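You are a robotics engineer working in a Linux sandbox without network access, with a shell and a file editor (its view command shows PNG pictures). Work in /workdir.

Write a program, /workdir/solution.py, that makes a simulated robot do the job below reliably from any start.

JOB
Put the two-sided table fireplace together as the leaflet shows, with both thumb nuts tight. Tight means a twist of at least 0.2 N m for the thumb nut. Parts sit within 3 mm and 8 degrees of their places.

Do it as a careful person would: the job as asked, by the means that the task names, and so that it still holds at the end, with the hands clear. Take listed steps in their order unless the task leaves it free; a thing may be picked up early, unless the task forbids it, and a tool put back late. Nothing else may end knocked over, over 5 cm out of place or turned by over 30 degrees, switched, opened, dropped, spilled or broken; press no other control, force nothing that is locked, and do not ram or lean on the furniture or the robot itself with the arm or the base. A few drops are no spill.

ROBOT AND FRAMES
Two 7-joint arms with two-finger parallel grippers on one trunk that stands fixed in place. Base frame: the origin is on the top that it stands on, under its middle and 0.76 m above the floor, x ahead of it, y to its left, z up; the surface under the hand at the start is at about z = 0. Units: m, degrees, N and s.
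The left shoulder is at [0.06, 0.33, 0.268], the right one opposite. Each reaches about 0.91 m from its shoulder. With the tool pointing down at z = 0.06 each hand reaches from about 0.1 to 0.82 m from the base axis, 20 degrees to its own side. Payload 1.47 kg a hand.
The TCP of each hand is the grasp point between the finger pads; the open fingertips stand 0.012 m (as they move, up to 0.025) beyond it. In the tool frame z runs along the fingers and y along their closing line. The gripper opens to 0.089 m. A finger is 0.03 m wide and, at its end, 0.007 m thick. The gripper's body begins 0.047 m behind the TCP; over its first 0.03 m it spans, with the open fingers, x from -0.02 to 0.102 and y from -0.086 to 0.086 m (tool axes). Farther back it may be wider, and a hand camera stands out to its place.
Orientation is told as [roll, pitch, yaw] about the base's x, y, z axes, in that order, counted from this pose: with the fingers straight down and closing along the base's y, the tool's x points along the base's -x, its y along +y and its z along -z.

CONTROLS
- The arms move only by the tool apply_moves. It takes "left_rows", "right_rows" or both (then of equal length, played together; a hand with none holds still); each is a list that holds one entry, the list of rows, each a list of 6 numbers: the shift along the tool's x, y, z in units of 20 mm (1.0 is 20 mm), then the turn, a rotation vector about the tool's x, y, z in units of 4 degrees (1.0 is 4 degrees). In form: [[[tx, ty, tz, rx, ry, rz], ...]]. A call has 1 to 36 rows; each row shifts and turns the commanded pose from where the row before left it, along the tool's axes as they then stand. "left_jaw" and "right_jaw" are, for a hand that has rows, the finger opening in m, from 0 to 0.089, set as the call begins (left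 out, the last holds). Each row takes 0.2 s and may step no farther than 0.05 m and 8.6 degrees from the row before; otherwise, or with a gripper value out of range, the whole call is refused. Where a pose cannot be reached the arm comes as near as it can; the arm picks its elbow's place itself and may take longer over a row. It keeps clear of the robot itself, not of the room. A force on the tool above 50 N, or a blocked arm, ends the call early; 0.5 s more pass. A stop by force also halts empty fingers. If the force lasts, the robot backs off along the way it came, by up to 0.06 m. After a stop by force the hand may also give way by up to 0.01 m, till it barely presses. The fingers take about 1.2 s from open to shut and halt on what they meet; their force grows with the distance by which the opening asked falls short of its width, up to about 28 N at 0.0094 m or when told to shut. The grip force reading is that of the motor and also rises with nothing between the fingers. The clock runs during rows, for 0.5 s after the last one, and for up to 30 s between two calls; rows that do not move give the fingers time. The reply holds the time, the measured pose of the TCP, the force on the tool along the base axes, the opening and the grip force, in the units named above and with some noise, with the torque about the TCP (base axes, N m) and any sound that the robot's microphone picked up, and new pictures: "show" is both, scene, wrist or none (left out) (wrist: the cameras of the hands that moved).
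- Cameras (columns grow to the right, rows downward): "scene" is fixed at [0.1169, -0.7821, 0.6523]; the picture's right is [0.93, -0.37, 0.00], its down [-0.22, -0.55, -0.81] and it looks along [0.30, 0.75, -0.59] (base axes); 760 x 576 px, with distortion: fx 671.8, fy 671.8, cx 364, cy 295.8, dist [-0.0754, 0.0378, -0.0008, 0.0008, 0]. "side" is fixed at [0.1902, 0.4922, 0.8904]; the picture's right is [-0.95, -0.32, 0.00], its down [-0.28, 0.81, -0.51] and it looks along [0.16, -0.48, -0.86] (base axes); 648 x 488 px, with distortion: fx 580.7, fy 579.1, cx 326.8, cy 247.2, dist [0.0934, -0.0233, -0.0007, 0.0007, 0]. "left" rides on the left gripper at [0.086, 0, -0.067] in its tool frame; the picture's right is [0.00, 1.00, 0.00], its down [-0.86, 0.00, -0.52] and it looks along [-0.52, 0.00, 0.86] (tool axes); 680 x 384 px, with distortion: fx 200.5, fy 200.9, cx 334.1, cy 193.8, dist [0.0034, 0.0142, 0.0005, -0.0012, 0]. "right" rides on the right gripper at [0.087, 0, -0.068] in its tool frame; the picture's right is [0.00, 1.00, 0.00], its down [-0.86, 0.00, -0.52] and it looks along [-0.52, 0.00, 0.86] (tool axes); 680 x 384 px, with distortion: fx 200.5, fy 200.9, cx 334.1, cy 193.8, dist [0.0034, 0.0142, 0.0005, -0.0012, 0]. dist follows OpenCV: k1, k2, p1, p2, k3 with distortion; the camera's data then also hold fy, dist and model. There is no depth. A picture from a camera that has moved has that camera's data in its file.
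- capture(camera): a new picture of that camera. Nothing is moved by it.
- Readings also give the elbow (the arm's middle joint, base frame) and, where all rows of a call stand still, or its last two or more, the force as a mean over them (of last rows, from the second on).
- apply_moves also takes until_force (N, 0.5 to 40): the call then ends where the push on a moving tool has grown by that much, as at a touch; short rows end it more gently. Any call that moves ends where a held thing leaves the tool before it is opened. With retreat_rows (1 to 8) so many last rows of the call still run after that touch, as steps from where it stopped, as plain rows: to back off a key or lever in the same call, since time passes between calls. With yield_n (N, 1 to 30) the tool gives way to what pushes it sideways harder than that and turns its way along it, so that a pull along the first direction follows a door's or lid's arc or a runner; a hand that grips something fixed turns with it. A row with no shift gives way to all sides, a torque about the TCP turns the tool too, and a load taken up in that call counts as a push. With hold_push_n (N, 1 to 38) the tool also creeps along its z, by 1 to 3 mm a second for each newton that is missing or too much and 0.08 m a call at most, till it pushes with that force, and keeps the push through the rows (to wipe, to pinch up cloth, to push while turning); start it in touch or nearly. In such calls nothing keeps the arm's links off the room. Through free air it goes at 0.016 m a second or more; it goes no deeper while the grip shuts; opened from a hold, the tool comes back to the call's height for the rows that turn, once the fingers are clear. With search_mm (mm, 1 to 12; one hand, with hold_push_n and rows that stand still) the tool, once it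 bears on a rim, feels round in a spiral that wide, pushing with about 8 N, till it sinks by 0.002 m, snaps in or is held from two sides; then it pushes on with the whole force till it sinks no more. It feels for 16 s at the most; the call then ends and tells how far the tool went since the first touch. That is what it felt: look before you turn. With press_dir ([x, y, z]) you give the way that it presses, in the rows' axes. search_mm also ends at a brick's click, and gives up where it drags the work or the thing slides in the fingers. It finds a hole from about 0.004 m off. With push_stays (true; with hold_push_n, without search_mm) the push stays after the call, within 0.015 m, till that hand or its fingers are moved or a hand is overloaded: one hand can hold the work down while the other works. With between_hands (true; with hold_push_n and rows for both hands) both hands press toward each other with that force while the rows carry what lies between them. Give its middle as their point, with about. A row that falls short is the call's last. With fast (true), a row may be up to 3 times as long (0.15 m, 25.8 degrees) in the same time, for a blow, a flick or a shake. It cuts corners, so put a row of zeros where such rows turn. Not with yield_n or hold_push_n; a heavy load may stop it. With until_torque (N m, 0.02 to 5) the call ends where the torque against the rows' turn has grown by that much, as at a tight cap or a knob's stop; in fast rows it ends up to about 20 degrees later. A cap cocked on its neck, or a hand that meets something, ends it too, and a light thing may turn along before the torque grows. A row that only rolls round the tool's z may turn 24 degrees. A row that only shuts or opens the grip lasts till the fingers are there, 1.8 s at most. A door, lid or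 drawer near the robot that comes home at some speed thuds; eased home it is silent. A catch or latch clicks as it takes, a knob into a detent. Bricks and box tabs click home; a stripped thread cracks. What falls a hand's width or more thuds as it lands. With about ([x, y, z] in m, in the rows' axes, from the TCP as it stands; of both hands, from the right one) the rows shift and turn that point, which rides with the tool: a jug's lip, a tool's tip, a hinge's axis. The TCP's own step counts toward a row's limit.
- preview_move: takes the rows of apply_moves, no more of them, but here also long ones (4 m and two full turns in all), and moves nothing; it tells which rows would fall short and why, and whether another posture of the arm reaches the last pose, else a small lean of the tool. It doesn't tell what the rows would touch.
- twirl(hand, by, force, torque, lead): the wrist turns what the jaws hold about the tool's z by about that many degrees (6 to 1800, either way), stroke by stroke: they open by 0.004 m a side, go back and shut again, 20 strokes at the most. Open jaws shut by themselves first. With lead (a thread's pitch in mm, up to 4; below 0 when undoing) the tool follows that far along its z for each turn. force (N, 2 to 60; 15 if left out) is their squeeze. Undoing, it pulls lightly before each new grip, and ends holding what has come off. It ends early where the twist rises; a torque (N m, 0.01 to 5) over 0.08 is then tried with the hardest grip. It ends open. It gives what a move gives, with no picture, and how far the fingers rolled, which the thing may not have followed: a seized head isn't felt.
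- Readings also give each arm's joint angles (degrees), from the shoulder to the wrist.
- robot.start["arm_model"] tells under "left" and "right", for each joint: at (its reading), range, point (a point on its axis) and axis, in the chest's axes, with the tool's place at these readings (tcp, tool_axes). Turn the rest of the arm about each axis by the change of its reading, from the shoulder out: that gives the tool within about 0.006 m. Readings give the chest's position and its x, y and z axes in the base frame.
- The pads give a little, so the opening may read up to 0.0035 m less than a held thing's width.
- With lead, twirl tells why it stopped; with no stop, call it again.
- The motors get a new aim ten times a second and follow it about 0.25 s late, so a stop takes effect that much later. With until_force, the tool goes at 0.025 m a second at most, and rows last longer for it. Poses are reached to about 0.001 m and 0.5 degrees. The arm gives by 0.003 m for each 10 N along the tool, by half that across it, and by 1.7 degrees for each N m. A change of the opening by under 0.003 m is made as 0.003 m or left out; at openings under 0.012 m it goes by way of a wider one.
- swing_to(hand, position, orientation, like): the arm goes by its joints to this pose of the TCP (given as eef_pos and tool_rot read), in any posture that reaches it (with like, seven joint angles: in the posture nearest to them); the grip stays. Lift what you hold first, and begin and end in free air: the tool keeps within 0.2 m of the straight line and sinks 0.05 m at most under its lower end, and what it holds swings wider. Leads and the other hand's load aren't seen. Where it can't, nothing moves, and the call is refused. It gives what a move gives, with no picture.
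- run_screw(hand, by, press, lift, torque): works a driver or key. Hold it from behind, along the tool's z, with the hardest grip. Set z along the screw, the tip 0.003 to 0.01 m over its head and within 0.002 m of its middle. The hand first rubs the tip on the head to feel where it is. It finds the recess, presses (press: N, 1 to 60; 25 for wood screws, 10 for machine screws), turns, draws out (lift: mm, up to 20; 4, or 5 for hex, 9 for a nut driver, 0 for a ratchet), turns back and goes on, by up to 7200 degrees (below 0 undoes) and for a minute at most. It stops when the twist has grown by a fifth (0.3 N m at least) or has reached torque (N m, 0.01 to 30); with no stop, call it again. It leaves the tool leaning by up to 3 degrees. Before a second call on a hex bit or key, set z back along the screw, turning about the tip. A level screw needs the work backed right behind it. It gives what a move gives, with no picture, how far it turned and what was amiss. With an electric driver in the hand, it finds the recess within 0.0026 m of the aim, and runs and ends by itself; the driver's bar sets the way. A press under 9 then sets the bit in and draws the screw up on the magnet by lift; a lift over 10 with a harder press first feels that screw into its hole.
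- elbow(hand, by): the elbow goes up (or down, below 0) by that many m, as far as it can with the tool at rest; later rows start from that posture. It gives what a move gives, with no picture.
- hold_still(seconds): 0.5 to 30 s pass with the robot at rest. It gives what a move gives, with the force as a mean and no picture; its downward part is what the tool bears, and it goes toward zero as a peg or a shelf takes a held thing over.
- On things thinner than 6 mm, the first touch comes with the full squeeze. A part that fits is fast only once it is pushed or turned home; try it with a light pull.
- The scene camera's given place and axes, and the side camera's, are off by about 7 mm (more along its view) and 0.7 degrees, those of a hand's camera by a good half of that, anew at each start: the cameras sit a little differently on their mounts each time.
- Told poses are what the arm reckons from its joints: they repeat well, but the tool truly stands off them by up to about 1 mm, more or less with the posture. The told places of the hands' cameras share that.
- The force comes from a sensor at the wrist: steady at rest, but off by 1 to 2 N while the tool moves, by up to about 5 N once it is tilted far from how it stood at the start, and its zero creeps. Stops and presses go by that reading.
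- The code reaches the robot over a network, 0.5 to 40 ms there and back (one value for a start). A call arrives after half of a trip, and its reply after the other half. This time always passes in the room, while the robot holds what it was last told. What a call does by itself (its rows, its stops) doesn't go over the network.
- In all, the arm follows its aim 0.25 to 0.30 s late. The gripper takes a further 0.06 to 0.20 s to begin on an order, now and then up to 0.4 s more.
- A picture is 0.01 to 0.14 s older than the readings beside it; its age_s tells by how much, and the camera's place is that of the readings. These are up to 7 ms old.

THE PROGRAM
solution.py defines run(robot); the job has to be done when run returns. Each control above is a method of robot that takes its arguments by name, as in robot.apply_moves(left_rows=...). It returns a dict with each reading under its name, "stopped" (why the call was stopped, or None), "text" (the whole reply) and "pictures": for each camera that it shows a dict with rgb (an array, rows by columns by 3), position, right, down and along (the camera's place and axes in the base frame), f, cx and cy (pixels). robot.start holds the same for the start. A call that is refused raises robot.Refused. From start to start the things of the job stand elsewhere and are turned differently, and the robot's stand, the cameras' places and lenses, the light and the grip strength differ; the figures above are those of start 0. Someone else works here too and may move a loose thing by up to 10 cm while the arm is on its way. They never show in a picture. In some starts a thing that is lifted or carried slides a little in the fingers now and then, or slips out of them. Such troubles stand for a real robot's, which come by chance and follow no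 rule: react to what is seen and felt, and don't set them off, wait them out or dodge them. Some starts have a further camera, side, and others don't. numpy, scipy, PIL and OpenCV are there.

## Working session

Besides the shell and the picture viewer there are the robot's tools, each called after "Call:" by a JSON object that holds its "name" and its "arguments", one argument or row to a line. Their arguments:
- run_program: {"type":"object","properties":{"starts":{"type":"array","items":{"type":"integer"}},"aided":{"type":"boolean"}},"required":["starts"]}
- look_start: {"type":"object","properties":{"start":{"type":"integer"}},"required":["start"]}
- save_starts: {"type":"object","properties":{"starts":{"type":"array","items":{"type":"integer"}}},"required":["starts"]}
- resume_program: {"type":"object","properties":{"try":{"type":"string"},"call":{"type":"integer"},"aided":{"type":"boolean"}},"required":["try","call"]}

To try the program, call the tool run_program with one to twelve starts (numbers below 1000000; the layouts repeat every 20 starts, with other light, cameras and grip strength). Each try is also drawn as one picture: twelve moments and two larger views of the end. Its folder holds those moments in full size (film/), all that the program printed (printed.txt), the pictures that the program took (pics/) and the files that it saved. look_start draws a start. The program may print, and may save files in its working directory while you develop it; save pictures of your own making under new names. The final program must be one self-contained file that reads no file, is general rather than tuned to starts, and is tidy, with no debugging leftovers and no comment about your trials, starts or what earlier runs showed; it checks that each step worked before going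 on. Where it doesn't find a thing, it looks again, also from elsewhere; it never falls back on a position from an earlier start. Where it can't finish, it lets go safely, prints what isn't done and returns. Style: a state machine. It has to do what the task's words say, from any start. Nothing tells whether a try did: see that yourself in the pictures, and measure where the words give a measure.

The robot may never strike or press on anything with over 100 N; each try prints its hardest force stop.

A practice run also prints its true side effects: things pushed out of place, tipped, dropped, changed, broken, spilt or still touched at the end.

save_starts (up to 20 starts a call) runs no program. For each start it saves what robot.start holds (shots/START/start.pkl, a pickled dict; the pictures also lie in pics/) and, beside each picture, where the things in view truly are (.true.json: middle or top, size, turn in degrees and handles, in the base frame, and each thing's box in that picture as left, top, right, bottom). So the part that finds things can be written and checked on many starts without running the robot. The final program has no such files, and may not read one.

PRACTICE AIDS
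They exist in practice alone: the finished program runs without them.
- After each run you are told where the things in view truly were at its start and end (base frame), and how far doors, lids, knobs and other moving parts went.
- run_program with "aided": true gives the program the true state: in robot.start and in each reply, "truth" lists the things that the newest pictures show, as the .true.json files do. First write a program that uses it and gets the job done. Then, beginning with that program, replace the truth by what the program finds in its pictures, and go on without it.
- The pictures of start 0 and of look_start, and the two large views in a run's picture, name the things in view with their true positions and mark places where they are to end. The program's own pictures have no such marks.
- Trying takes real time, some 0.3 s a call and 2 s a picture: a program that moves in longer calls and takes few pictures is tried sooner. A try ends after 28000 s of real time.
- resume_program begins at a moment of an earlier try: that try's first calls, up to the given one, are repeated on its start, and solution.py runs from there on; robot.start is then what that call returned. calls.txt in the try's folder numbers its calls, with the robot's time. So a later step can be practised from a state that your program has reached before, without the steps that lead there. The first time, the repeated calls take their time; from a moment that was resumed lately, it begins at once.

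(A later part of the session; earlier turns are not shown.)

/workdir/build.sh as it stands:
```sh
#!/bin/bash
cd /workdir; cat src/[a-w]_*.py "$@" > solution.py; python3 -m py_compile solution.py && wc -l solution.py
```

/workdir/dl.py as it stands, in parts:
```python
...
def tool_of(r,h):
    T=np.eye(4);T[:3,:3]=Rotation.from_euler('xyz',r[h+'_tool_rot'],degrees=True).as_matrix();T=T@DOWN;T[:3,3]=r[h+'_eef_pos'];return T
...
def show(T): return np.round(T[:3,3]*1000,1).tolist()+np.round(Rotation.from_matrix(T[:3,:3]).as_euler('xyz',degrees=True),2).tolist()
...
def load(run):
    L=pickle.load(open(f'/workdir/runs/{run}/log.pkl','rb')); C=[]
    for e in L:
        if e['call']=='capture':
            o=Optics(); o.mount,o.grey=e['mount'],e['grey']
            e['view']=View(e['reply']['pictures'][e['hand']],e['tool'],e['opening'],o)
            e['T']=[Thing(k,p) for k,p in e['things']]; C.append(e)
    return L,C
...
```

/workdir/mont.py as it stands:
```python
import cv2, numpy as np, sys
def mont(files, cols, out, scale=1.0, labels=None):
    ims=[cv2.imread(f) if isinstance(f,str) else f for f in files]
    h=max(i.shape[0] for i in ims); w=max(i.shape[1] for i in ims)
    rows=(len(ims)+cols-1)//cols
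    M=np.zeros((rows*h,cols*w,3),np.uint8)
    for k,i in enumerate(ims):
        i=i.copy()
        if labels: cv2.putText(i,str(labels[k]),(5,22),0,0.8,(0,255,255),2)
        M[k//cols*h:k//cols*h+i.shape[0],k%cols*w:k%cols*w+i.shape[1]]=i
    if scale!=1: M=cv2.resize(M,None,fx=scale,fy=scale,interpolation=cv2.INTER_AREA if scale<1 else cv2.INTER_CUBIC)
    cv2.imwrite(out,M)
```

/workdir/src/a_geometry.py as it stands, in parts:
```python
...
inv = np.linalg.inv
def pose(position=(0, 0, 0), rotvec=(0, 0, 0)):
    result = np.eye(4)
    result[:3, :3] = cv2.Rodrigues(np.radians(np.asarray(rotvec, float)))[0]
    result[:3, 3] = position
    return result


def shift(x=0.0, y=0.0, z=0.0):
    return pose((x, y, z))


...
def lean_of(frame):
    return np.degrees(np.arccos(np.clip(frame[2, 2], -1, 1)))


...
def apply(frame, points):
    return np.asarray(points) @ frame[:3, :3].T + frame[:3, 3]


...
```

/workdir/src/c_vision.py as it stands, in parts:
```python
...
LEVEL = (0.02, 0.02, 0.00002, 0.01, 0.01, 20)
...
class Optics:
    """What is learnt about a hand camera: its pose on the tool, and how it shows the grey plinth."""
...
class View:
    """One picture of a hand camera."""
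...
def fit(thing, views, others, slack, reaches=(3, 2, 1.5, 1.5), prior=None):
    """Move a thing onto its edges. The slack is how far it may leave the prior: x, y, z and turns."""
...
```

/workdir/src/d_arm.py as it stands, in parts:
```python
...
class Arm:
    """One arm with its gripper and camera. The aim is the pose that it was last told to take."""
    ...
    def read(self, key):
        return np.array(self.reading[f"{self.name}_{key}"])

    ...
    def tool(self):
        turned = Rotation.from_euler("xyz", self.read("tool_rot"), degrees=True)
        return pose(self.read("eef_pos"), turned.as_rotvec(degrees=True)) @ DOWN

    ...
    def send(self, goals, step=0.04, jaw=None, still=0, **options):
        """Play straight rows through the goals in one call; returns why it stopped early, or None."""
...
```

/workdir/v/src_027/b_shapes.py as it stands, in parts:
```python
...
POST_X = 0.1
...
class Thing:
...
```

View /workdir/runs/033_start29/film.png

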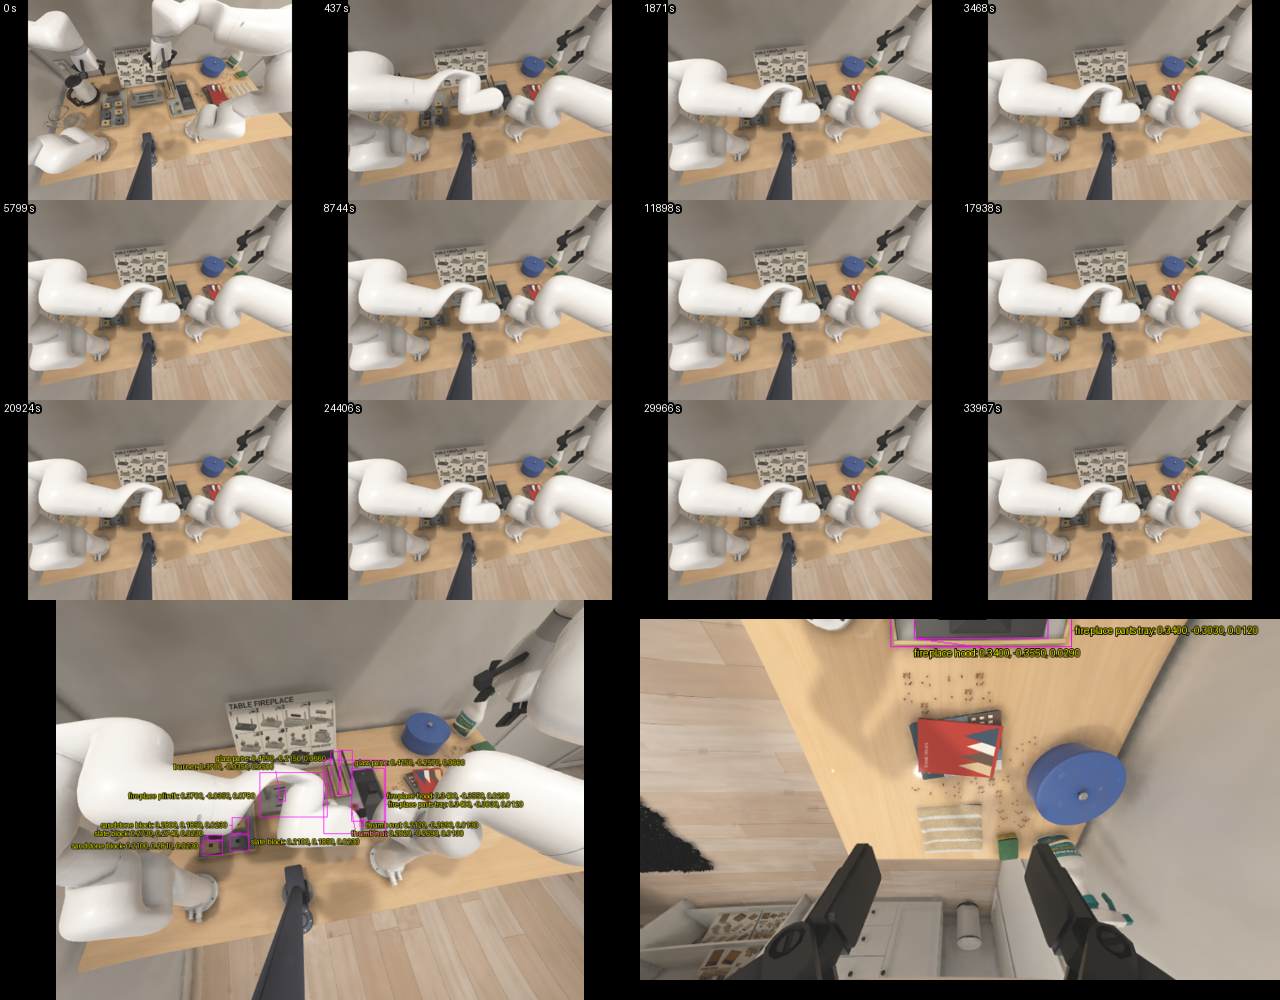

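```bash
cd /workdir && cat > x_stuck.py <<'E'
def run(robot):
    import pickle
    s=dict(pickle.load(open('/workdir/shots/9/start.pkl','rb')),**robot.start) if 'arm_model' not in robot.start else robot.start
    class R:
        start=s; Refused=robot.Refused
        def __getattr__(self,k): return getattr(robot,k)
    arm=Arm(R(),'left'); print(np.round(arm.tool[:3,3],3),arm.read('tool_rot'),arm.read('joint angles'),arm.read('elbow'),s['right_elbow'],s['right_eef_pos'])
    up=arm.tool[:3,:3].T@Z
    print(robot.preview_move(left_rows=[[[*(up*2),0,0,0]]*4])['text'][:700])
    arm.send([shift(z=.15)@arm.aim]); print(np.round(arm.tool[:3,3],3),arm.reading['text'][:300])
    arm.aim=arm.tool
    arm.send([shift(x=.03,y=.03,z=.03)@arm.aim]); print(np.round(arm.tool[:3,3],3),np.round(arm.aim[:3,3],3))
E
./build.sh x_stuck.py; cat > t51.py <<'E'
from dl import *
L=pickle.load(open(f'runs/{sys.argv[1]}/log.pkl','rb')); last=None
for e in L:
    if e['call']=='capture' and e['things'] and e['n']>=int(sys.argv[2]):
        p=e['things'][0][1]; h=[q for k,q in e['things'] if k=='hood']
        line=(show(p)[:3],show(p)[5],h and show(h[0])[:3])
        if line!=last: print(e['n'],e['state'],e['step'],e['hand'],*line)
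        last=line
E
python3 t51.py 033_start32 330
```

```text
1728 solution.py
330 verify 9 left [420.1, -135.2, 0.1] -89.87 [390.7, -455.1, 5.0]
351 align 9 right [419.7, -135.2, 0.1] -89.75 [390.7, -455.1, 5.0]
369 steady 10 right [419.8, -135.4, 0.1] -89.72 [390.7, -455.1, 5.0]
400 align 10 right [419.5, -134.7, 0.1] -89.72 [390.7, -455.1, 5.0]
419 steady 11 right [419.5, -134.4, 0.1] -89.97 [390.7, -455.1, 5.0]
430 approach 11 right [419.5, -134.4, 0.1] -89.97 [390.1, -454.5, 5.0]
438 align 11 right [419.5, -134.4, 0.1] -89.97 [390.1, -454.7, 5.0]
442 align 11 right [420.0, -134.9, 0.1] -89.61 [359.2, -134.5, 180.3]
451 verify 12 right [420.1, -135.1, 0.1] -89.7 [420.1, -135.0, 144.1]
495 align 12 right [419.5, -135.0, 0.1] -90.13 [419.8, -135.2, 144.1]
516 verify 13 right [419.2, -130.3, 0.1] -90.59 [419.8, -135.2, 144.1]
535 align 13 right [423.1, -129.4, 0.1] -89.05 [420.6, -134.6, 144.1]
```

Call:
{"name": "resume_program", "arguments": {
  "try": "033_start29",
  "call": 142
}}

```text
start 29: the program ran to its end; ended at 458 s after 3 calls; force stops 0; side effects: none; picture: runs/034_start29/film.png
truly, at the start (base frame, m): burner middle [0.408, 0.233, 0.035], turned -88.0 degrees; brown log middle [0.466, 0.233, 0.014], turned -92.0 degrees; white log middle [0.245, -0.22, 0.014], turned 0.0 degrees; sandstone block middle [0.21, 0.281, 0.023], turned -2.0 degrees; sandstone block middle [0.35, 0.185, 0.023], turned -1.0 degrees; slate block middle [0.21, 0.185, 0.023], turned 0.0 degrees; slate block middle [0.273, 0.274, 0.023], turned 92.0 degrees; sandstone block middle [0.35, 0.281, 0.023], turned 2.0 degrees; sandstone block middle [0.28, 0.185, 0.023], turned 3.0 degrees; glass pane middle [0.415, -0.215, 0.066], turned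 0.0 degrees; glass pane middle [0.415, -0.257, 0.066], turned 0.0 degrees; fireplace hood middle [0.34, -0.355, 0.029], turned 0.0 degrees; thumb nut middle [0.212, -0.269, 0.013], turned 90.0 degrees; thumb nut middle [0.282, -0.269, 0.013], turned 90.0 degrees; kettle lid middle [0.484, 0.446, 0.215], turned to -0.0 degrees (shut 0.0, open 82.0); fireplace parts tray middle [0.34, 0.233, 0.006], turned -90.0 degrees
truly, at the end (base frame, m): burner middle [0.37, -0.035, 0.05], turned -90.0 degrees; brown log middle [0.218, -0.112, 0.01], turned -90.0 degrees; white log middle [0.245, -0.22, 0.014], turned 0.0 degrees; sandstone block middle [0.21, 0.281, 0.023], turned -2.0 degrees; sandstone block middle [0.35, 0.185, 0.023], turned -1.0 degrees; slate block middle [0.21, 0.185, 0.023], turned 0.0 degrees; slate block middle [0.273, 0.274, 0.023], turned 92.0 degrees; sandstone block middle [0.35, 0.281, 0.023], turned 2.0 degrees; sandstone block middle [0.28, 0.185, 0.023], turned 3.0 degrees; glass pane middle [0.415, -0.215, 0.066], turned 0.0 degrees; glass pane middle [0.415, -0.257, 0.066], turned 0.0 degrees; fireplace hood middle [0.34, -0.355, 0.029], turned 0.0 degrees; thumb nut middle [0.212, -0.269, 0.013], turned 90.0 degrees; thumb nut middle [0.282, -0.269, 0.013], turned 90.0 degrees; fireplace plinth middle [0.37, -0.035, 0.078], turned -90.0 degrees; fireplace parts tray middle [0.34, -0.303, 0.012], turned -90.0 degrees
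truly, parts that move: kettle lid turns from 0 (shut) to 82 (open) degrees: -0 at the start, -0 to -0 on the way, -0 at the end
[ 0.188 -0.113  0.066] [-29.8   0.6  89.4] [ 81.5  13.9   2.2 131.8 -49.4  41.3  33.3] [0.0759 0.21   0.5401] [-0.0001, -0.2791, 0.5551] [0.292, -0.565, 0.42]
left hand would fall short: row 3, 4 (row 3: the arm would meet the other arm; short by 0.014 m and 0.0 degrees; no clear posture reaches the last pose from here; it does with the tool turned by [-13.0, 0.0, -8.0] degrees about the base axes)
[ 0.187 -0.113  0.173] t: 456.6
left_eef_pos: [0.187, -0.1127, 0.1726]
left_tool_rot: [-29.8, 0.6, 89.4]
left_ft_force: [-0.5, -0.7, 0.1]
left_moment: [0.07, -0.05, 0.06]
left_grip_width: 0.0259
left_grasp_force: 0.0
left_joint angles: [80.3, 0.9, 5.5, 129.3, -38.2, 53.3, 19.6]
left_elbow: [0.0648, 0.273, 0.5599]
left han
[ 0.217 -0.082  0.202] [ 0.217 -0.083  0.203]
```

```bash
cd /workdir; cat > t52.py <<'E'
from dl import *
import os
rows=[]
for d in sorted(glob.glob('runs/0[1-3]*_start*')):
    run=d[5:]
    if run[:3] not in ('017','019','027','033') or not os.path.exists(d+'/log.pkl'): continue
    L=pickle.load(open(d+'/log.pkl','rb'))
    for st in (12,13):
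        E=[e for e in L if e['step']==st]; nxt=[e for e in L if e['step']==st+1]
        tw=[e for e in nxt if e['call']=='twirl']
        if not tw: continue
        h=tw[-1]['args']['hand']; true=np.mean([t['reply'][h+'_eef_pos'] for t in tw[-2:]],0)[:2]
        cap=[e for e in E if e['call']=='capture' and e['state']=='align']
        S=[e for e in E if e['state']=='start_thread' and e['call']=='apply_moves']
        after=[e for e in nxt if e['call']=='capture'][0]
        x=POST_X*(1 if st==12 else -1)
        P=after['things'][0][1]; H=[q for k,q in after['things'] if k=='hood'][0]
        ph=min((apply(H,(s*POST_X,0,0))[:2] for s in(1,-1)),key=lambda p:np.linalg.norm(p-true))
        pp=apply(P,(x,0,0))[:2]
        ns=sum('search_mm' in e['args'] for e in S)
        print(run,st,h[0],'plinth',(pp-true)*1e3,'hood',(ph-true)*1e3,'searches',ns,'aligns',len(cap)//2)
        rows.append((*(pp-true),*(ph-true),ns))
r=np.array(rows); print('rms',np.sqrt((r[:,:4]**2).mean(0))*1e3,'median',np.median(np.abs(r[:,:4]),0)*1e3,r[:,4].mean())
E
python3 t52.py; grep -n "def fit(" -A52 src/c_vision.py; grep -n "^LEVEL\|^RESTING\|^SURE" src/*.py
```

```text
017_start14 12 r plinth [-0.44  0.63] hood [ 0.55 -0.6 ] searches 0 aligns 1
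017_start14 13 r plinth [-2.09  0.36] hood [ 0.47 -0.85] searches 1 aligns 1
017_start15 12 r plinth [-0.28  0.54] hood [-0.61  0.71] searches 1 aligns 1
017_start15 13 r plinth [-1.02  1.34] hood [-0.99  0.78] searches 0 aligns 2
017_start2 12 r plinth [-0.37  0.4 ] hood [-0.19  0.71] searches 0 aligns 1
017_start2 13 r plinth [-0.37 -0.63] hood [-0.18 -0.5 ] searches 2 aligns 2
017_start9 12 r plinth [0.12 0.14] hood [ 0.21 -1.26] searches 0 aligns 1
017_start9 13 l plinth [-0.19 -0.74] hood [-0.54  0.61] searches 1 aligns 2
019_start13 12 r plinth [-0.27  0.88] hood [-1.31 -0.24] searches 0 aligns 1
019_start13 13 r plinth [-0.68 -0.04] hood [-0.3   0.56] searches 1 aligns 2
019_start16 12 r plinth [-0.97  0.65] hood [-0.98 -0.3 ] searches 0 aligns 1
019_start16 13 r plinth [-0.09 -0.44] hood [ 0.8  -0.21] searches 2 aligns 1
019_start18 12 r plinth [-0.5   0.45] hood [-1.15  0.28] searches 0 aligns 1
019_start18 13 r plinth [ 0.47 -0.07] hood [-0.75  0.36] searches 1 aligns 1
019_start19 12 r plinth [0.13 0.12] hood [-0.06 -0.85] searches 1 aligns 1
019_start19 13 r plinth [ 1.37 -0.14] hood [ 2.77 -0.81] searches 2 aligns 2
019_start24 12 r plinth [0.7  0.39] hood [ 0.8  -0.77] searches 0 aligns 1
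019_start24 13 r plinth [-1.22  0.56] hood [ 0.24 -0.47] searches 1 aligns 2
019_start27 12 r plinth [-0.45  0.22] hood [-0.97  0.21] searches 0 aligns 1
019_start27 13 r plinth [-1.45 -0.36] hood [-0.38  0.49] searches 0 aligns 2
027_start21 12 r plinth [-0.63  0.54] hood [-0.96  0.31] searches 2 aligns 1
027_start21 13 r plinth [-1.28  0.2 ] hood [0.41 1.15] searches 1 aligns 1
027_start23 12 r plinth [-0.62  1.25] hood [-0.72  0.23] searches 0 aligns 1
027_start23 13 r plinth [1.36 0.82] hood [ 1.29 -0.17] searches 1 aligns 1
027_start30 12 r plinth [-0.66  0.85] hood [-0.74 -0.31] searches 1 aligns 1
027_start30 13 r plinth [-1.65  0.3 ] hood [-0.31  0.01] searches 0 aligns 1
027_start31 12 r plinth [0.11 0.23] hood [-0.91  0.06] searches 0 aligns 1
027_start31 13 r plinth [ 0.89 -0.75] hood [1.41 0.19] searches 2 aligns 1
027_start37 12 r plinth [-0.38  0.27] hood [ 0.2  -1.23] searches 0 aligns 1
027_start37 13 r plinth [ 1.28 -0.23] hood [ 1.78 -1.83] searches 3 aligns 3
027_start40 12 r plinth [-0.18  0.18] hood [-0.91 -0.03] searches 0 aligns 1
027_start40 13 r plinth [-0.2  -0.41] hood [-1.16 -1.21] searches 3 aligns 3
033_start22 12 r plinth [-0.17  0.62] hood [-0.82 -0.98] searches 1 aligns 1
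033_start22 13 r plinth [-0.46  1.42] hood [-1.9  -0.64] searches 0 aligns 2
033_start25 12 r plinth [-0.3   0.89] hood [-0.02  0.47] searches 0 aligns 1
033_start25 13 r plinth [-0.26  0.08] hood [0.67 0.43] searches 1 aligns 1
033_start26 12 r plinth [-0.43  0.62] hood [-0.45 -1.28] searches 0 aligns 1
033_start26 13 r plinth [-1.18  0.36] hood [ 0.19 -0.54] searches 3 aligns 2
033_start28 12 r plinth [-0.26 -0.2 ] hood [-0.06 -0.96] searches 0 aligns 1
033_start28 13 r plinth [-0.88 -0.04] hood [-0.22 -0.32] searches 1 aligns 1
033_start32 12 r plinth [-1.82  4.61] hood [ 0.46 -0.29] searches 1 aligns 1
rms [0.86 0.93 0.92 0.71] median [0.47 0.41 0.67 0.5 ] 0.8048780487804879
172:def fit(thing, views, others, slack, reaches=(3, 2, 1.5, 1.5), prior=None):
173-    """Move a thing onto its edges. The slack is how far it may leave the prior: x, y, z and turns."""
174-    prior = thing.pose if prior is None else prior
175-    stiffness = 1 / np.asarray(slack, float) ** 2
176-    for reach in reaches:
177-        matches = [(view, view.match(thing, others, reach)) for view in views]
178-        for _ in range(2):
179-            normal, right = np.diag(stiffness), stiffness * departure(prior, thing.pose)
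180-            for view, match in matches:
181-                miss, change, _ = linearise(view, thing, match, reach)
182-                normal, right = normal + change.T @ change, right + change.T @ miss
183-            step = -np.linalg.solve(normal, right)
184-            thing.pose = thing.pose @ pose(step[:3], step[3:])
185-
186-
187-def nudge(thing, view, others, reach, depth=0.0, swing=0.0):
188-    """Try a thing at small steps along its x and y, along the line of sight and in yaw; leave it where it fits best."""
189-    point, pixel, normal, side, weight = view.edges(thing, others)
190-    if len(point) < 10:
191-        return
192-    keep = slice(None, None, 1 + len(point) // 200)
193-    sight = apply(inv(thing.pose), view.camera[:3, 3]) - thing.shape.plane * Z
194-    fine = 1.2 * np.linalg.norm(sight) / view.focal[0]
195-    radius = np.linalg.norm(point[:, :2], axis=1).max()
196-    halves = *np.broadcast_to(reach, 2), depth
197-    steps = fine, fine, fine * np.linalg.norm(sight) / radius
198-    offsets = patch(*map(comb, halves, steps)) @ np.array([X, Y, unit(sight)])
199-    best = []
200-    for yaw in comb(swing, np.degrees(fine / radius)):
201-        points = apply(turn(z=yaw), point[keep])[:, None] + offsets
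202-        clear, slope = view.contrast(view.project(apply(thing.pose, points)), normal[keep], side[keep])
203-        marks = weight[keep] @ (clear * np.minimum(slope, 20) ** 0.3)
204-        best.append((marks.max(), yaw, *offsets[marks.argmax()]))
205-    _, yaw, *offset = max(best)
206-    thing.pose = thing.pose @ pose(offset, (0, 0, yaw))
207-
208-
209-def comb(half, step):
210-    return span(half, 2 * min(int(np.ceil(half / step)), 30) + 1)
211-
212-
213-def refind(thing, views, others, slack):
214-    """Fit a thing that is about at its pose: from there, from what each picture suggests, and along its length."""
215-    others, best = [other for other in others if other is not thing], 0
216-    for view, reach, swing in [(None, 0, 0)] + [(view, 0.006, 3) for view in views] + [(views[-1], (0.025, 0), 0)]:
217-        seen = Thing(thing.kind, thing.pose)
218-        if view:
219-            nudge(seen, view, others, reach, swing=swing)
220-        fit(seen, views, others, slack)
221-        mark = support(seen, views, others)[0]
222-        if mark > best + 0.02:
223-            best, thing.pose = mark, seen.pose
224-    return best
src/c_vision.py:5:SURE = 0.42
src/c_vision.py:11:LEVEL = (0.02, 0.02, 0.00002, 0.01, 0.01, 20)
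src/c_vision.py:12:RESTING = (0.02, 0.02, 0.002, 0.01, 0.01, 20)
```

```bash
cd /workdir && sed -n 226,366p src/c_vision.py; grep -n "def plinth_shape" -A24 src/b_shapes.py; grep -n "def hood_shape" -A32 src/b_shapes.py
```

```text
def fit_held(kind, view, hold):
    """The support and the pose of a part in the hand: as it was gripped, or else slid or swung between the pads."""
    axes, best, frame = np.abs(hold[:3, :3]), 0, None
    slack, enough = (HANGING, 0.55) if kind in ("glass pane", "thumb nut") else (IN_HAND, 0.75)
    for swing, reach in ((0, 0.004), *itertools.product((0, 4, -4, 8, -8, 13, -13), [0.015])):
        gripped = view.tool @ turn(y=swing) @ inv(hold)
        seen = Thing(kind, gripped)
        nudge(seen, view, (), axes[:2, :2] @ (reach, 0.0005), reach - 0.002)
        fit(seen, [view], (), np.kron(np.eye(2), axes) @ slack, prior=gripped if reach < 0.01 else None)
        mark = support(seen, [view])[0]
        if mark > best + 0.03 + 3 * reach:
            best, frame = mark, seen.pose
        if best > enough:
            break
    return best, frame


def candidates(view, kind, floor, count):
    """Likely level poses of a kind of thing: its key edges, matched over a top view of the picture."""
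    shape = SHAPES[kind]
    keys = shape.samples[shape.samples[:, 17] > 0]
    radius = np.linalg.norm(keys[:, :2], axis=1).max()
    cell = 0.003 if radius > 0.1 else 0.0015
    eye, height = view.camera[:3, 3], floor + shape.plane
    reach = 1.2 * (eye[2] - height)
    middle = eye[:2] + 0.35 * reach * unit(view.camera[:2, 2])
    xs, ys = (np.arange(c - reach, c + reach, cell) for c in middle)
    ground = np.stack([*np.meshgrid(xs, ys), np.full((len(ys), len(xs)), height)], -1)
    colours = sample(view.rgb, view.project(ground))
    top = np.log(colours + 25)
    coarse = ground[::4, ::4]
    shown = view.clear(coarse.reshape(-1, 3)).reshape(coarse.shape[:2]).astype(np.float32)
    shown = cv2.resize(shown, top.shape[1::-1], interpolation=cv2.INTER_NEAREST)
    dx, dy = (cv2.Scharr(top, -1, 1 - i, i, scale=1 / 32) for i in (0, 1))
    scale = shown / ((dx ** 2 + dy ** 2).mean(2) + 0.02 ** 2)
    maps = [(dx ** 2 - dy ** 2).mean(2) * scale, 2 * (dx * dy).mean(2) * scale]
    maps += [-d.mean(2) * np.sqrt(scale) for d in (dx, dy)]
    maps = cv2.GaussianBlur(np.stack(maps, -1), (0, 0), 0.8)
    half = int(radius / cell) + 2
    suits = view.likeness(shape, cv2.GaussianBlur(colours, (0, 0), 1)).astype(np.float32)
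    maps, suits = (cv2.copyMakeBorder(m, half, half, half, half, cv2.BORDER_CONSTANT) for m in (maps, suits))
    lengthwise = np.abs(keys[:, 3]) > 0.99
    weight = keys[:, 15] / np.sqrt(np.where(lengthwise, keys[lengthwise, 15].sum(), keys[~lengthwise, 15].sum()))
    yaws = np.arange(0, np.clip(shape.period, 1, 180), np.degrees(2.2 * cell / radius))
    scores = []
    for yaw in yaws:
        spin = turn(z=yaw)
        column, row = np.round(apply(spin, keys[:, :3])[:, :2] / cell).astype(int).T + half
        (tx, ty), dark = apply(spin, keys[:, 3:6])[:, :2].T, apply(spin, keys[:, 12:15])[:, :2]
        plain = ~dark.any(1)
        pattern = np.zeros((2 * half + 1, 2 * half + 1, 4), np.float32)
        values = np.column_stack([plain * (ty ** 2 - tx ** 2), plain * -2 * tx * ty, dark])
        np.add.at(pattern, (row, column), values * weight[:, None] / weight.sum())
        column, row = np.round(apply(spin, shape.skin)[:, :2] / cell).astype(int).T + half
        skin = np.zeros(pattern.shape[:2], np.float32)
        np.add.at(skin, (row, column), 1 / len(row))
        painted = cv2.matchTemplate(suits, skin, cv2.TM_CCORR)
        scores.append(cv2.matchTemplate(maps, pattern, cv2.TM_CCORR) * (0.2 + 0.8 * painted ** 2))
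    best, which = np.max(scores, 0), np.argmax(scores, 0)
    rows, columns = np.nonzero((best >= cv2.dilate(best, np.ones((13, 13)))) & (best > 0.12))
    order = np.argsort(-best[rows, columns])[:count]
    return [pose((xs[c], ys[r], floor), (0, 0, yaws[which[r, c]])) for r, c in zip(rows[order], columns[order])]


def guesses(kind, views, others, count, hints):
    """Things of a kind that some pictures of one place may show."""
    found = []
    for frame in hints + [frame for view in views for frame in candidates(view, kind, TRAY_FLOOR, count)]:
        if not any(distance(frame, other.pose) < 0.003 for other in found):
            for spin in range(0, max(SHAPES[kind].period, 1), 180):
                found.append(Thing(kind, frame @ turn(z=spin)))
                fit(found[-1], views, others, RESTING, (4, 3, 2, 1.5))
    return found


def pick_out(found, wanted, others, trust):
    """Of some guesses, each with its pictures, the best and most trusted ones, up to the wanted number of each part."""
    chosen, wanted = [], Counter(wanted)
    while True:
        known = others + chosen
        found = [(thing, views) for thing, views in found
                 if wanted[thing.role] and not any(map(thing.overlaps, known))]
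        marks = [merit(thing, views, known) for thing, views in found]
        if not marks or max(marks) < SURE:
            return chosen
        best, views = found[np.argmax([(mark >= SURE) * mark * trust(thing) for mark, (thing, _) in zip(marks, found)])]
        fit(best, views, known, RESTING)
        chosen.append(best)
        wanted[best.role] -= 1
        found = [guess for guess, mark in zip(found, marks) if mark > SURE / 2 and guess[0] is not best]


def spot_plinth(view, frames):
    """The best fit of the plinth to one picture from some rough poses, with its support."""
    fits = []
    for frame in frames:
        seen = Thing("plinth", frame)
        nudge(seen, view, (), 0.005, 0.018, 1.5)
        fit(seen, [view], (), FREE, (3, 3, 2, 2, 1.5))
        fits.append((support(seen, [view])[0], seen))
    return max(fits, key=lambda guess: guess[0], default=(0, None))


def calibrate(views, plinth):
    """Find a camera's optics, and the plinth, from several pictures of the plinth and the open fingers."""
    optics = views[0].optics
    mount, shake = np.repeat((0.01, 1), 3), np.repeat((0.0002, 0.04), 3)
    slack = np.concatenate([(0.02, 0.02, 0.001, 0.1, 0.1, 20), mount, *[shake] * len(views)])
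    for stage in range(4):
        matches = []
        for view in views:
            frames = [plinth.pose] if stage else candidates(view, "plinth", 0, 3)
            frames = [f @ turn(z=180 * (f[:3, 0] @ plinth.pose[:3, 0] < 0)) for f in frames]
            mark, seen = spot_plinth(view, frames)
            if mark < 0.55:
                return False
            fingers = Thing("fingers", view.tool)
            matches.append((view.match(seen, (), 1.5), fingers, view.match(fingers, (), 5 - stage)))
            if not stage:
                plinth.pose = upright(seen.pose, 0)
        for width in (60, 20, 6, 3, 2):
            normal, right = np.diag(1 / slack ** 2), np.zeros(len(slack))
            right[:6] = departure(upright(plinth.pose, 0), plinth.pose) / slack[:6] ** 2
            for i, (view, (match, fingers, outline)) in enumerate(zip(views, matches)):
                miss, by_thing, by_camera = linearise(view, plinth, match, width)
                change = np.zeros((len(miss), len(slack)))
                change[:, :6], change[:, 6:12], change[:, 12 + 6 * i:18 + 6 * i] = by_thing, by_camera, by_camera
                normal, right = normal + change.T @ change, right + change.T @ miss
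                if stage:
                    miss, _, by_camera = linearise(view, fingers, outline, width)
                    normal[6:12, 6:12] += by_camera.T @ by_camera
                    right[6:12] += by_camera.T @ miss
            step = -np.linalg.solve(normal, right)
            plinth.pose = plinth.pose @ pose(step[:3], step[3:6])
            optics.mount = optics.mount @ pose(step[6:9], step[9:12])
    plinth.pose = upright(plinth.pose, 0)
    optics.grey = np.median(np.vstack([view.colours(apply(plinth.pose, plinth.shape.skin)) for view in views]), 0)
    return min(support(plinth, [view])[0] for view in views) > 0.55


128:def plinth_shape():
129-    shape = Shape(PLINTH_TOP, spacing=0.004)
130-    shape.prism(rectangle(0.13, 0.06, PLINTH_TOP), PLINTH_TOP, weight=0.6, foot=0, key=True)
131-    shape.box(0.13, 0.06, 0, PLINTH_TOP)
132-    shape.paint(patch(span(0.12, 9), (-0.052, -0.028, 0.028, 0.052), [PLINTH_TOP]), (-0.6, 0.6), (-0.3, 0.3))
133-    shape.hole(rectangle(0.056, 0.018, PLINTH_TOP), weight=0.6)
134-    for side in (1, -1):
135-        shape.hole(rectangle(0.071, 0.003, PLINTH_TOP, y=side * SLOT_Y))
136-        shape.prism(rectangle(0.0058, 0.0058, POST_TOP, side * POST_X), POST_TOP - PLINTH_TOP - 0.01, foot=0)
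137-        shape.box(0.0058, 0.0058, PLINTH_TOP, POST_TOP, side * POST_X)
138-        shape.rod(side * POST_X, 0.003, POST_TOP + 0.003, STUD_TOP - 0.002)
139-        shape.hole(circle(0.0025, STUD_TOP - 0.0003, side * POST_X), weight=2, dark=0, key=False)
140-        shape.box(0.002, 0.002, POST_TOP, STUD_TOP, side * POST_X)
141-    return shape
142-
143-
144-def rack_shape():
145-    shape = Shape(RACK_HEIGHT)
146-    shape.box(0.08, 0.018, 0, RACK_HEIGHT)
147-    return shape
148-
149-
150-def block_shape(light, warmth):
151-    shape = Shape(BLOCK_HEIGHT, bevel=0.0008)
152-    shape.prism(rectangle(0.028, 0.02, BLOCK_HEIGHT), BLOCK_HEIGHT, key=True)
200:def hood_shape():
201-    shape = Shape(HOOD_PLATE, spacing=0.004)
202-    shape.prism(rectangle(0.122, 0.047, HOOD_PLATE), HOOD_PLATE, weight=0.7, foot=1, dark=1, rim=True, key=True)
203-    shape.prism(rectangle(0.017, 0.017, HOOD_HEIGHT), 0.02, weight=1.5, foot=0)
204-    shape.hole(rectangle(0.0575, 0.0414, HOOD_PLATE), dark=0)
205-    shape.box(0.122, 0.047, 0, HOOD_PLATE)
206-    shape.box(0.036, 0.029, 0, 0.016)
207-    shape.box(0.017, 0.017, 0, HOOD_HEIGHT)
208-    shape.paint(patch(span(0.114, 8), span(0.038, 4), [HOOD_PLATE]), (-1.0, -0.3), (-0.12, 0.02))
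209-    for side in (1, -1):
210-        shape.hole(circle(0.0035, HOOD_PLATE, side * POST_X), dark=0, key=False)
211-    return shape
212-
213-
214-def nut_shape():
215-    shape = Shape(NUT_HEIGHT, period=0)
216-    shape.prism(circle(0.013, NUT_HEIGHT - 0.001, count=24), 0.0093, rim=True, key=True)
217-    shape.hole(circle(0.0035, NUT_HEIGHT), weight=3)
218-    shape.rod(0, 0.0132, 0.007, NUT_HEIGHT - 0.001)
219-    shape.box(0.009, 0.009, 0, NUT_HEIGHT)
220-    shape.solid = np.vstack([circle(0.0128, z) for z in span(0.008, 4) + NUT_HEIGHT / 2] + [shape.solid])
221-    shape.paint(circle(0.008, NUT_HEIGHT), (-0.6, 0.6), (0.6, 1.3))
222-    return shape
223-
224-
225-def fingers_shape():
226-    """The outline of the fully opened fingers as the hand's camera sees it, in the tool frame."""
227-    shape = Shape(0, spacing=0.0015)
228-    outline = (((0.0129, 0.0475, 0.01215), (0.0129, 0.052, 0.01215), -Z),
229-               ((0.0089, 0.04535, 0.01135), (-0.0121, 0.04535, 0.01135), Y),
230-               ((-0.0141, 0.0445, 0.0088), (-0.0141, 0.0445, -0.0182), Y),
231-               ((0.0139, 0.053, 0.0088), (0.0139, 0.053, -0.0052), -Y),
232-               ((0.0139, 0.0542, -0.0112), (0.0139, 0.0542, -0.0242), -Y))
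```

```bash
cd /workdir && cat > t53.py <<'E'
from dl import *
import os
rows=[]
for d in sorted(glob.glob('runs/0[1-3]*_start*')):
    run=d[5:]
    if run[:3] not in ('017','019','027','033') or not os.path.exists(d+'/log.pkl'): continue
    L=pickle.load(open(d+'/log.pkl','rb'))
    for st in (12,13):
        E=[e for e in L if e['step']==st]; nxt=[e for e in L if e['step']==st+1]
        tw=[e for e in nxt if e['call']=='twirl']
        if not tw: continue
        h=tw[-1]['args']['hand']; true=np.mean([t['reply'][h+'_eef_pos'] for t in tw[-2:]],0)[:2]
        cap=[e for e in E if e['call']=='capture' and e['state']=='align'][-2:]
        V=[]
        for e in cap:
            o=Optics(); o.mount,o.grey=e['mount'],e['grey']; V.append(View(e['reply']['pictures'][h],e['tool'],e['opening'],o))
        T=[Thing(k,p) for k,p in cap[1]['things']]; hood=[t for t in T if t.kind=='hood'][0]
        after=[e for e in nxt if e['call']=='capture'][0]; P=after['things'][0][1]
        near=lambda H:min((apply(H,(s*POST_X,0,0))[:2] for s in(1,-1)),key=lambda p:np.linalg.norm(p-true))-true
        hold=[e for e in E if e['call']=='note' and e['state']=='start_thread'][-1]['note'][3]
        nut=[t for t in T if t.kind=='thumb nut' and t.pose[2,3]>.15 and np.linalg.norm(t.pose[:2,3]-true)<.09]
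        for t in nut: t.pose=V[1].tool@inv(hold)
        out=[near(P)]
        for vs in (V,V[1:]):
            s=Thing('hood',hood.pose); fit(s,vs,[t for t in T if t is not hood],LEVEL); out.append(near(s.pose))
        last=[e for e in E if e['state']=='start_thread' and e['call']=='apply_moves'][-1]
        tool=tool_of(last['reply'],h); inh=(tool@inv(hold))[:2,3]-true
        ns=sum('search_mm' in e['args'] for e in E if e['state']=='start_thread' and e['call']=='apply_moves')
        R=tool[:2,:2]
        print(run,st,'nut-in-hand err (tool xy)',inh@R*1e3,'lean',round(lean_of(tool@inv(hold)),1),'w',last['reply'][h+'_grip_width'],'miss P/H2/H1',*[(o-inh)@R*1e3 for o in out],'ns',ns)
        rows.append([(o-inh)@R for o in out]+[((out[0]+out[1])/2-inh)@R,inh@R])
r=np.array(rows)*1e3; print('mean',r[:-1].mean(0)); print('rms',np.sqrt((r[:-1]**2).mean(0)))
E
python3 t53.py | cut -c1-170
```

```text
017_start14 12 nut-in-hand err (tool xy) [0.5  0.05] lean 0.1 w 0.0256 miss P/H2/H1 [0.27 0.03] [-1.58  0.09] [-1.76  0.07] ns 0
017_start14 13 nut-in-hand err (tool xy) [-0.84  0.12] lean 0.9 w 0.026 miss P/H2/H1 [ 2.84 -0.81] [-0.01 -0.7 ] [-0.8  -0.41] ns 1
017_start15 12 nut-in-hand err (tool xy) [ 0.58 -0.16] lean 1.0 w 0.0257 miss P/H2/H1 [0.02 0.29] [0.36 0.23] [0.37 0.34] ns 1
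017_start15 13 nut-in-hand err (tool xy) [2.08 0.22] lean 0.1 w 0.0257 miss P/H2/H1 [-0.53  0.43] [-0.88 -0.05] [-1.81 -0.87] ns 0
017_start2 12 nut-in-hand err (tool xy) [ 0.51 -0.03] lean 0.0 w 0.0259 miss P/H2/H1 [ 0.04 -0.  ] [0.27 0.51] [-0.05  0.97] ns 0
017_start2 13 nut-in-hand err (tool xy) [ 0.07 -0.04] lean 1.0 w 0.0256 miss P/H2/H1 [-0.09 -0.68] [-0.24 -0.47] [-0.6  -0.35] ns 2
017_start9 12 nut-in-hand err (tool xy) [0.91 0.19] lean 0.2 w 0.0259 miss P/H2/H1 [-0.89 -0.01] [-1.9  -0.95] [-1.82 -1.01] ns 0
017_start9 13 nut-in-hand err (tool xy) [ 0.69 -0.46] lean 1.2 w 0.0256 miss P/H2/H1 [-0.14 -0.06] [-0.59  1.26] [-1.19  0.88] ns 1
019_start13 12 nut-in-hand err (tool xy) [0.33 0.03] lean 0.1 w 0.0257 miss P/H2/H1 [0.52 0.34] [ 0.34 -1.16] [-0.   -0.83] ns 0
019_start13 13 nut-in-hand err (tool xy) [0.56 0.54] lean 1.1 w 0.0257 miss P/H2/H1 [ 0.01 -0.91] [-0.06 -0.23] [-0.98 -0.6 ] ns 1
019_start16 12 nut-in-hand err (tool xy) [ 0.96 -0.1 ] lean 0.0 w 0.026 miss P/H2/H1 [ 0.16 -0.21] [-0.53 -0.82] [-0.89 -0.3 ] ns 0
019_start16 13 nut-in-hand err (tool xy) [ 0.23 -0.93] lean 0.7 w 0.0255 miss P/H2/H1 [-0.37  0.51] [-1.07  1.11] [-1.97  0.85] ns 2
019_start18 12 nut-in-hand err (tool xy) [ 0.41 -0.32] lean 0.1 w 0.0255 miss P/H2/H1 [0.26 0.23] [ 0.58 -0.27] [0.48 0.07] ns 0
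019_start18 13 nut-in-hand err (tool xy) [ 0.11 -0.14] lean 0.3 w 0.0255 miss P/H2/H1 [-0.56  0.31] [ 0.66 -0.03] [-0.08  0.12] ns 1
019_start19 12 nut-in-hand err (tool xy) [-0.01 -0.05] lean 0.7 w 0.026 miss P/H2/H1 [0.01 0.22] [-0.54 -0.42] [-0.65 -0.1 ] ns 1
019_start19 13 nut-in-hand err (tool xy) [ 0.15 -0.09] lean 0.3 w 0.0255 miss P/H2/H1 [-1.38  0.71] [-3.    0.87] [-4.    0.74] ns 2
019_start24 12 nut-in-hand err (tool xy) [-0.3   0.25] lean 0.2 w 0.0256 miss P/H2/H1 [0.14 0.54] [-0.79 -0.11] [-1.02  0.27] ns 0
019_start24 13 nut-in-hand err (tool xy) [ 0.99 -0.33] lean 0.4 w 0.0256 miss P/H2/H1 [0.34 0.21] [-1.5 -0. ] [-2.12 -0.64] ns 1
019_start27 12 nut-in-hand err (tool xy) [ 0.35 -0.4 ] lean 0.2 w 0.026 miss P/H2/H1 [0.11 0.2 ] [0.28 0.11] [0.1  0.39] ns 0
019_start27 13 nut-in-hand err (tool xy) [ 1.34 -0.21] lean 0.2 w 0.0255 miss P/H2/H1 [-0.26 -0.82] [-0.81  0.42] [-1.8   0.32] ns 0
027_start21 12 nut-in-hand err (tool xy) [ 0.7  -0.42] lean 0.9 w 0.0255 miss P/H2/H1 [0.12 0.27] [ 0.05 -0.07] [-0.02  0.05] ns 2
027_start21 13 nut-in-hand err (tool xy) [ 1.75 -0.49] lean 0.2 w 0.026 miss P/H2/H1 [-0.53  0.03] [-1.52  1.78] [-2.51  1.29] ns 1
027_start23 12 nut-in-hand err (tool xy) [0.85 0.14] lean 0.2 w 0.026 miss P/H2/H1 [0.51 0.2 ] [-0.24 -0.48] [-0.49 -0.51] ns 0
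027_start23 13 nut-in-hand err (tool xy) [ 0.64 -0.12] lean 0.3 w 0.0256 miss P/H2/H1 [-1.47  1.47] [-1.88  0.54] [-3.12  0.38] ns 1
027_start30 12 nut-in-hand err (tool xy) [ 1.34 -0.23] lean 0.5 w 0.0256 miss P/H2/H1 [-0.27  0.24] [-1.03 -0.26] [-1.3   0.16] ns 1
027_start30 13 nut-in-hand err (tool xy) [ 0.82 -0.02] lean 0.1 w 0.0256 miss P/H2/H1 [ 0.74 -0.6 ] [-0.58 -0.15] [-1.42 -0.53] ns 0
027_start31 12 nut-in-hand err (tool xy) [ 0.22 -0.07] lean 0.1 w 0.0257 miss P/H2/H1 [-0.12  0.31] [ 0.39 -0.53] [ 0.35 -0.48] ns 0
027_start31 13 nut-in-hand err (tool xy) [ 0.94 -0.12] lean 1.0 w 0.0257 miss P/H2/H1 [-2.09 -0.08] [-2.1   0.97] [-3.    0.45] ns 2
027_start37 12 nut-in-hand err (tool xy) [ 0.13 -0.18] lean 0.1 w 0.026 miss P/H2/H1 [0.32 0.06] [-1.36 -0.35] [-1.4  -0.27] ns 0
027_start37 13 nut-in-hand err (tool xy) [ 0.52 -0.58] lean 0.5 w 0.0256 miss P/H2/H1 [-1.76  0.97] [-2.96 -0.28] [-4.17 -0.21] ns 3
027_start40 12 nut-in-hand err (tool xy) [0.5  0.06] lean 0.1 w 0.0256 miss P/H2/H1 [-0.25 -0.08] [ 0.09 -0.76] [-0.3  -0.24] ns 0
027_start40 13 nut-in-hand err (tool xy) [ 0.21 -0.27] lean 1.0 w 0.0256 miss P/H2/H1 [-0.23 -0.18] [ 0.18 -1.38] [-0.49 -1.43] ns 3
033_start22 12 nut-in-hand err (tool xy) [0.69 0.51] lean 1.7 w 0.0256 miss P/H2/H1 [-0.09 -0.28] [-0.97 -1.73] [-1.08 -1.5 ] ns 1
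033_start22 13 nut-in-hand err (tool xy) [1.38 0.69] lean 0.1 w 0.0256 miss P/H2/H1 [-0.27  0.31] [-0.11 -2.27] [-0.9  -2.04] ns 0
033_start25 12 nut-in-hand err (tool xy) [0.59 0.12] lean 0.2 w 0.0255 miss P/H2/H1 [0.27 0.23] [-0.31  0.22] [-0.48  0.37] ns 0
033_start25 13 nut-in-hand err (tool xy) [ 0.02 -0.68] lean 0.3 w 0.0255 miss P/H2/H1 [0.25 0.61] [-0.41  1.36] [-1.1   1.09] ns 1
033_start26 12 nut-in-hand err (tool xy) [ 0.6  -0.07] lean 0.1 w 0.0257 miss P/H2/H1 [0.15 0.14] [-1.32 -1.01] [-1.4  -0.77] ns 0
033_start26 13 nut-in-hand err (tool xy) [ 1.29 -0.01] lean 1.2 w 0.0257 miss P/H2/H1 [-0.08 -0.26] [-1.77 -0.37] [-2.44 -0.72] ns 3
033_start28 12 nut-in-hand err (tool xy) [-0.19 -0.2 ] lean 0.1 w 0.0255 miss P/H2/H1 [ 0.2  -0.13] [-0.45 -0.51] [-0.29 -0.7 ] ns 0
033_start28 13 nut-in-hand err (tool xy) [ 1.26 -0.7 ] lean 0.6 w 0.0255 miss P/H2/H1 [-0.54  0.2 ] [-1.37  0.2 ] [-1.95  0.3 ] ns 1
033_start32 12 nut-in-hand err (tool xy) [0.81 0.45] lean 0.1 w 0.0255 miss P/H2/H1 [ 4.14 -0.68] [-1.33  0.04] [-1.48  0.21] ns 1
mean [[-0.12  0.1 ]
 [-0.72 -0.14]
 [-1.2  -0.13]
 [-0.42 -0.02]
 [ 0.6  -0.11]]
rms [[0.77 0.47]
 [1.16 0.83]
 [1.64 0.73]
 [0.85 0.51]
 [0.82 0.34]]
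```

```bash
cd /workdir && cat > t54.py <<'E'
from dl import *
import os
for d in sorted(glob.glob('runs/0[1-3]*_start*')):
    run=d[5:]
    if run[:3] not in ('019','027','033') or not os.path.exists(d+'/log.pkl'): continue
    L=pickle.load(open(d+'/log.pkl','rb'))
    for st in (12,13):
        tw=[e for e in L if e['step']==st+1 and e['call']=='twirl']
        if not tw: continue
        h=tw[-1]['args']['hand']; true=np.mean([t['reply'][h+'_eef_pos'] for t in tw[-2:]],0)[:2]
        S=[e for e in L if e['step']==st and e['state']=='start_thread' and e['call']=='apply_moves']
        end=np.array(S[-1]['reply'][h+'_eef_pos']); out=[]
        for e in S:
            a=e['args']; p=np.array(e['reply'][h+'_eef_pos']); d=(p-end)*1e3
            if 'search_mm' in a: out.append(f"S({d[0]:.1f},{d[1]:.1f}) z{e['off'][2]*1e3:.1f}{'!' if e['reply']['stopped'] else '?'}")
            elif a.get('until_force') in (2,6): out.append(f"| D({d[0]:.1f},{d[1]:.1f}) z{e['off'][2]*1e3:.1f}")
            elif a.get('until_force')==5: out.append('held' if e['reply']['stopped'] else 'free')
        print(run[:3],run[9:],st,*out)
E
python3 t54.py | cut -c1-330
```

```text
019 13 12 | D(-0.1,-0.2) z6.8 held
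019 13 13 | D(0.1,0.4) z7.0 free | D(-0.2,-0.2) z9.4 S(0.0,0.0) z7.4! held
019 16 12 | D(-0.1,-0.1) z7.3 held
019 16 13 | D(0.7,-0.3) z8.1 free | D(0.7,-0.2) z8.2 S(0.2,-0.8) z7.6! free | D(0.6,-0.2) z7.6 S(0.0,0.0) z5.3? held
019 18 12 | D(0.1,0.0) z7.0 held
019 18 13 | D(0.1,-0.2) z7.3 free | D(0.2,-0.2) z7.4 S(0.0,0.0) z4.9? held
019 19 12 | D(0.1,0.2) z6.8 free | D(0.0,0.1) z7.0 S(0.0,0.0) z6.3! held
019 19 13 | D(2.0,-0.3) z7.1 free | D(1.5,-0.1) z7.3 S(1.2,-0.5) z6.7! free | D(1.7,-0.3) z7.0 S(-0.1,0.0) z5.0? held
019 24 12 | D(0.0,0.0) z7.3 held
019 24 13 | D(0.0,0.2) z7.4 free | D(0.0,0.2) z7.6 S(0.0,0.0) z5.1? held
019 27 12 | D(0.0,0.0) z7.4 held
019 27 13 | D(0.0,0.0) z8.6 held
027 21 12 | D(0.6,-0.4) z6.6 free | D(0.1,0.3) z6.9 S(0.1,-0.4) z6.9! free | D(0.2,-0.1) z7.0 S(0.1,0.0) z4.7? held
027 21 13 | D(0.4,-0.2) z7.7 free | D(0.5,-0.2) z7.9 S(0.0,0.0) z6.7! held
027 23 12 | D(-0.1,0.0) z7.6 held
027 23 13 | D(2.6,-0.5) z6.9 free | D(2.5,-0.2) z7.5 S(0.0,0.0) z5.2? held
027 30 12 | D(0.6,0.0) z6.8 free | D(0.1,0.1) z6.9 S(0.1,0.0) z4.2? held
027 30 13 | D(0.0,0.0) z7.0 held
027 31 12 | D(0.0,0.0) z7.1 held
027 31 13 | D(2.4,-0.6) z8.0 free | D(2.5,-0.8) z7.8 S(2.6,0.1) z7.0! free | D(2.7,-0.2) z7.1 S(0.0,0.0) z5.9! held
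027 37 12 | D(0.0,-0.1) z7.4 held
027 37 13 | D(3.5,-1.1) z7.5 free | D(3.7,-1.0) z7.7 S(3.4,-1.5) z6.3! free | D(3.5,-1.0) z6.5 S(1.7,-0.7) z5.4! free | D(1.8,-0.8) z7.8 free | D(1.9,-0.5) z8.2 S(0.1,0.0) z5.9? held
027 40 12 | D(-0.1,-0.1) z6.8 held
027 40 13 | D(-0.1,0.1) z6.8 free | D(-0.1,0.3) z8.3 S(0.0,-0.4) z7.0! free | D(0.1,-0.1) z7.4 S(0.1,-0.5) z6.7! free | D(0.3,-0.3) z7.1 free | D(0.1,0.0) z7.2 S(0.0,0.0) z4.5? held
033 22 12 | D(0.8,0.0) z6.9 free | D(0.7,0.1) z7.2 S(0.0,0.0) z4.6? held
033 22 13 | D(-0.8,-0.3) z7.5 held
033 25 12 | D(-0.1,-0.1) z6.9 held
033 25 13 | D(0.6,0.6) z7.5 free | D(0.4,0.7) z7.4 S(0.0,0.0) z3.4! held
033 26 12 | D(0.0,-0.1) z7.0 held
033 26 13 | D(0.3,0.5) z7.3 free | D(0.4,0.2) z7.5 S(0.0,0.1) z6.0! free | D(0.6,-0.1) z6.9 S(0.4,-0.5) z6.1! free | D(0.8,0.0) z8.2 free | D(0.6,0.2) z8.1 S(0.1,0.1) z5.3? held
033 28 12 | D(-0.1,0.0) z6.3 held
033 28 13 | D(0.4,-0.3) z6.4 free | D(0.2,-0.1) z7.8 S(0.0,0.0) z4.8? held
033 32 12 | D(-1.7,3.5) z7.2 free | D(-1.4,4.3) z7.5 S(-0.1,-0.1) z4.5! held
```

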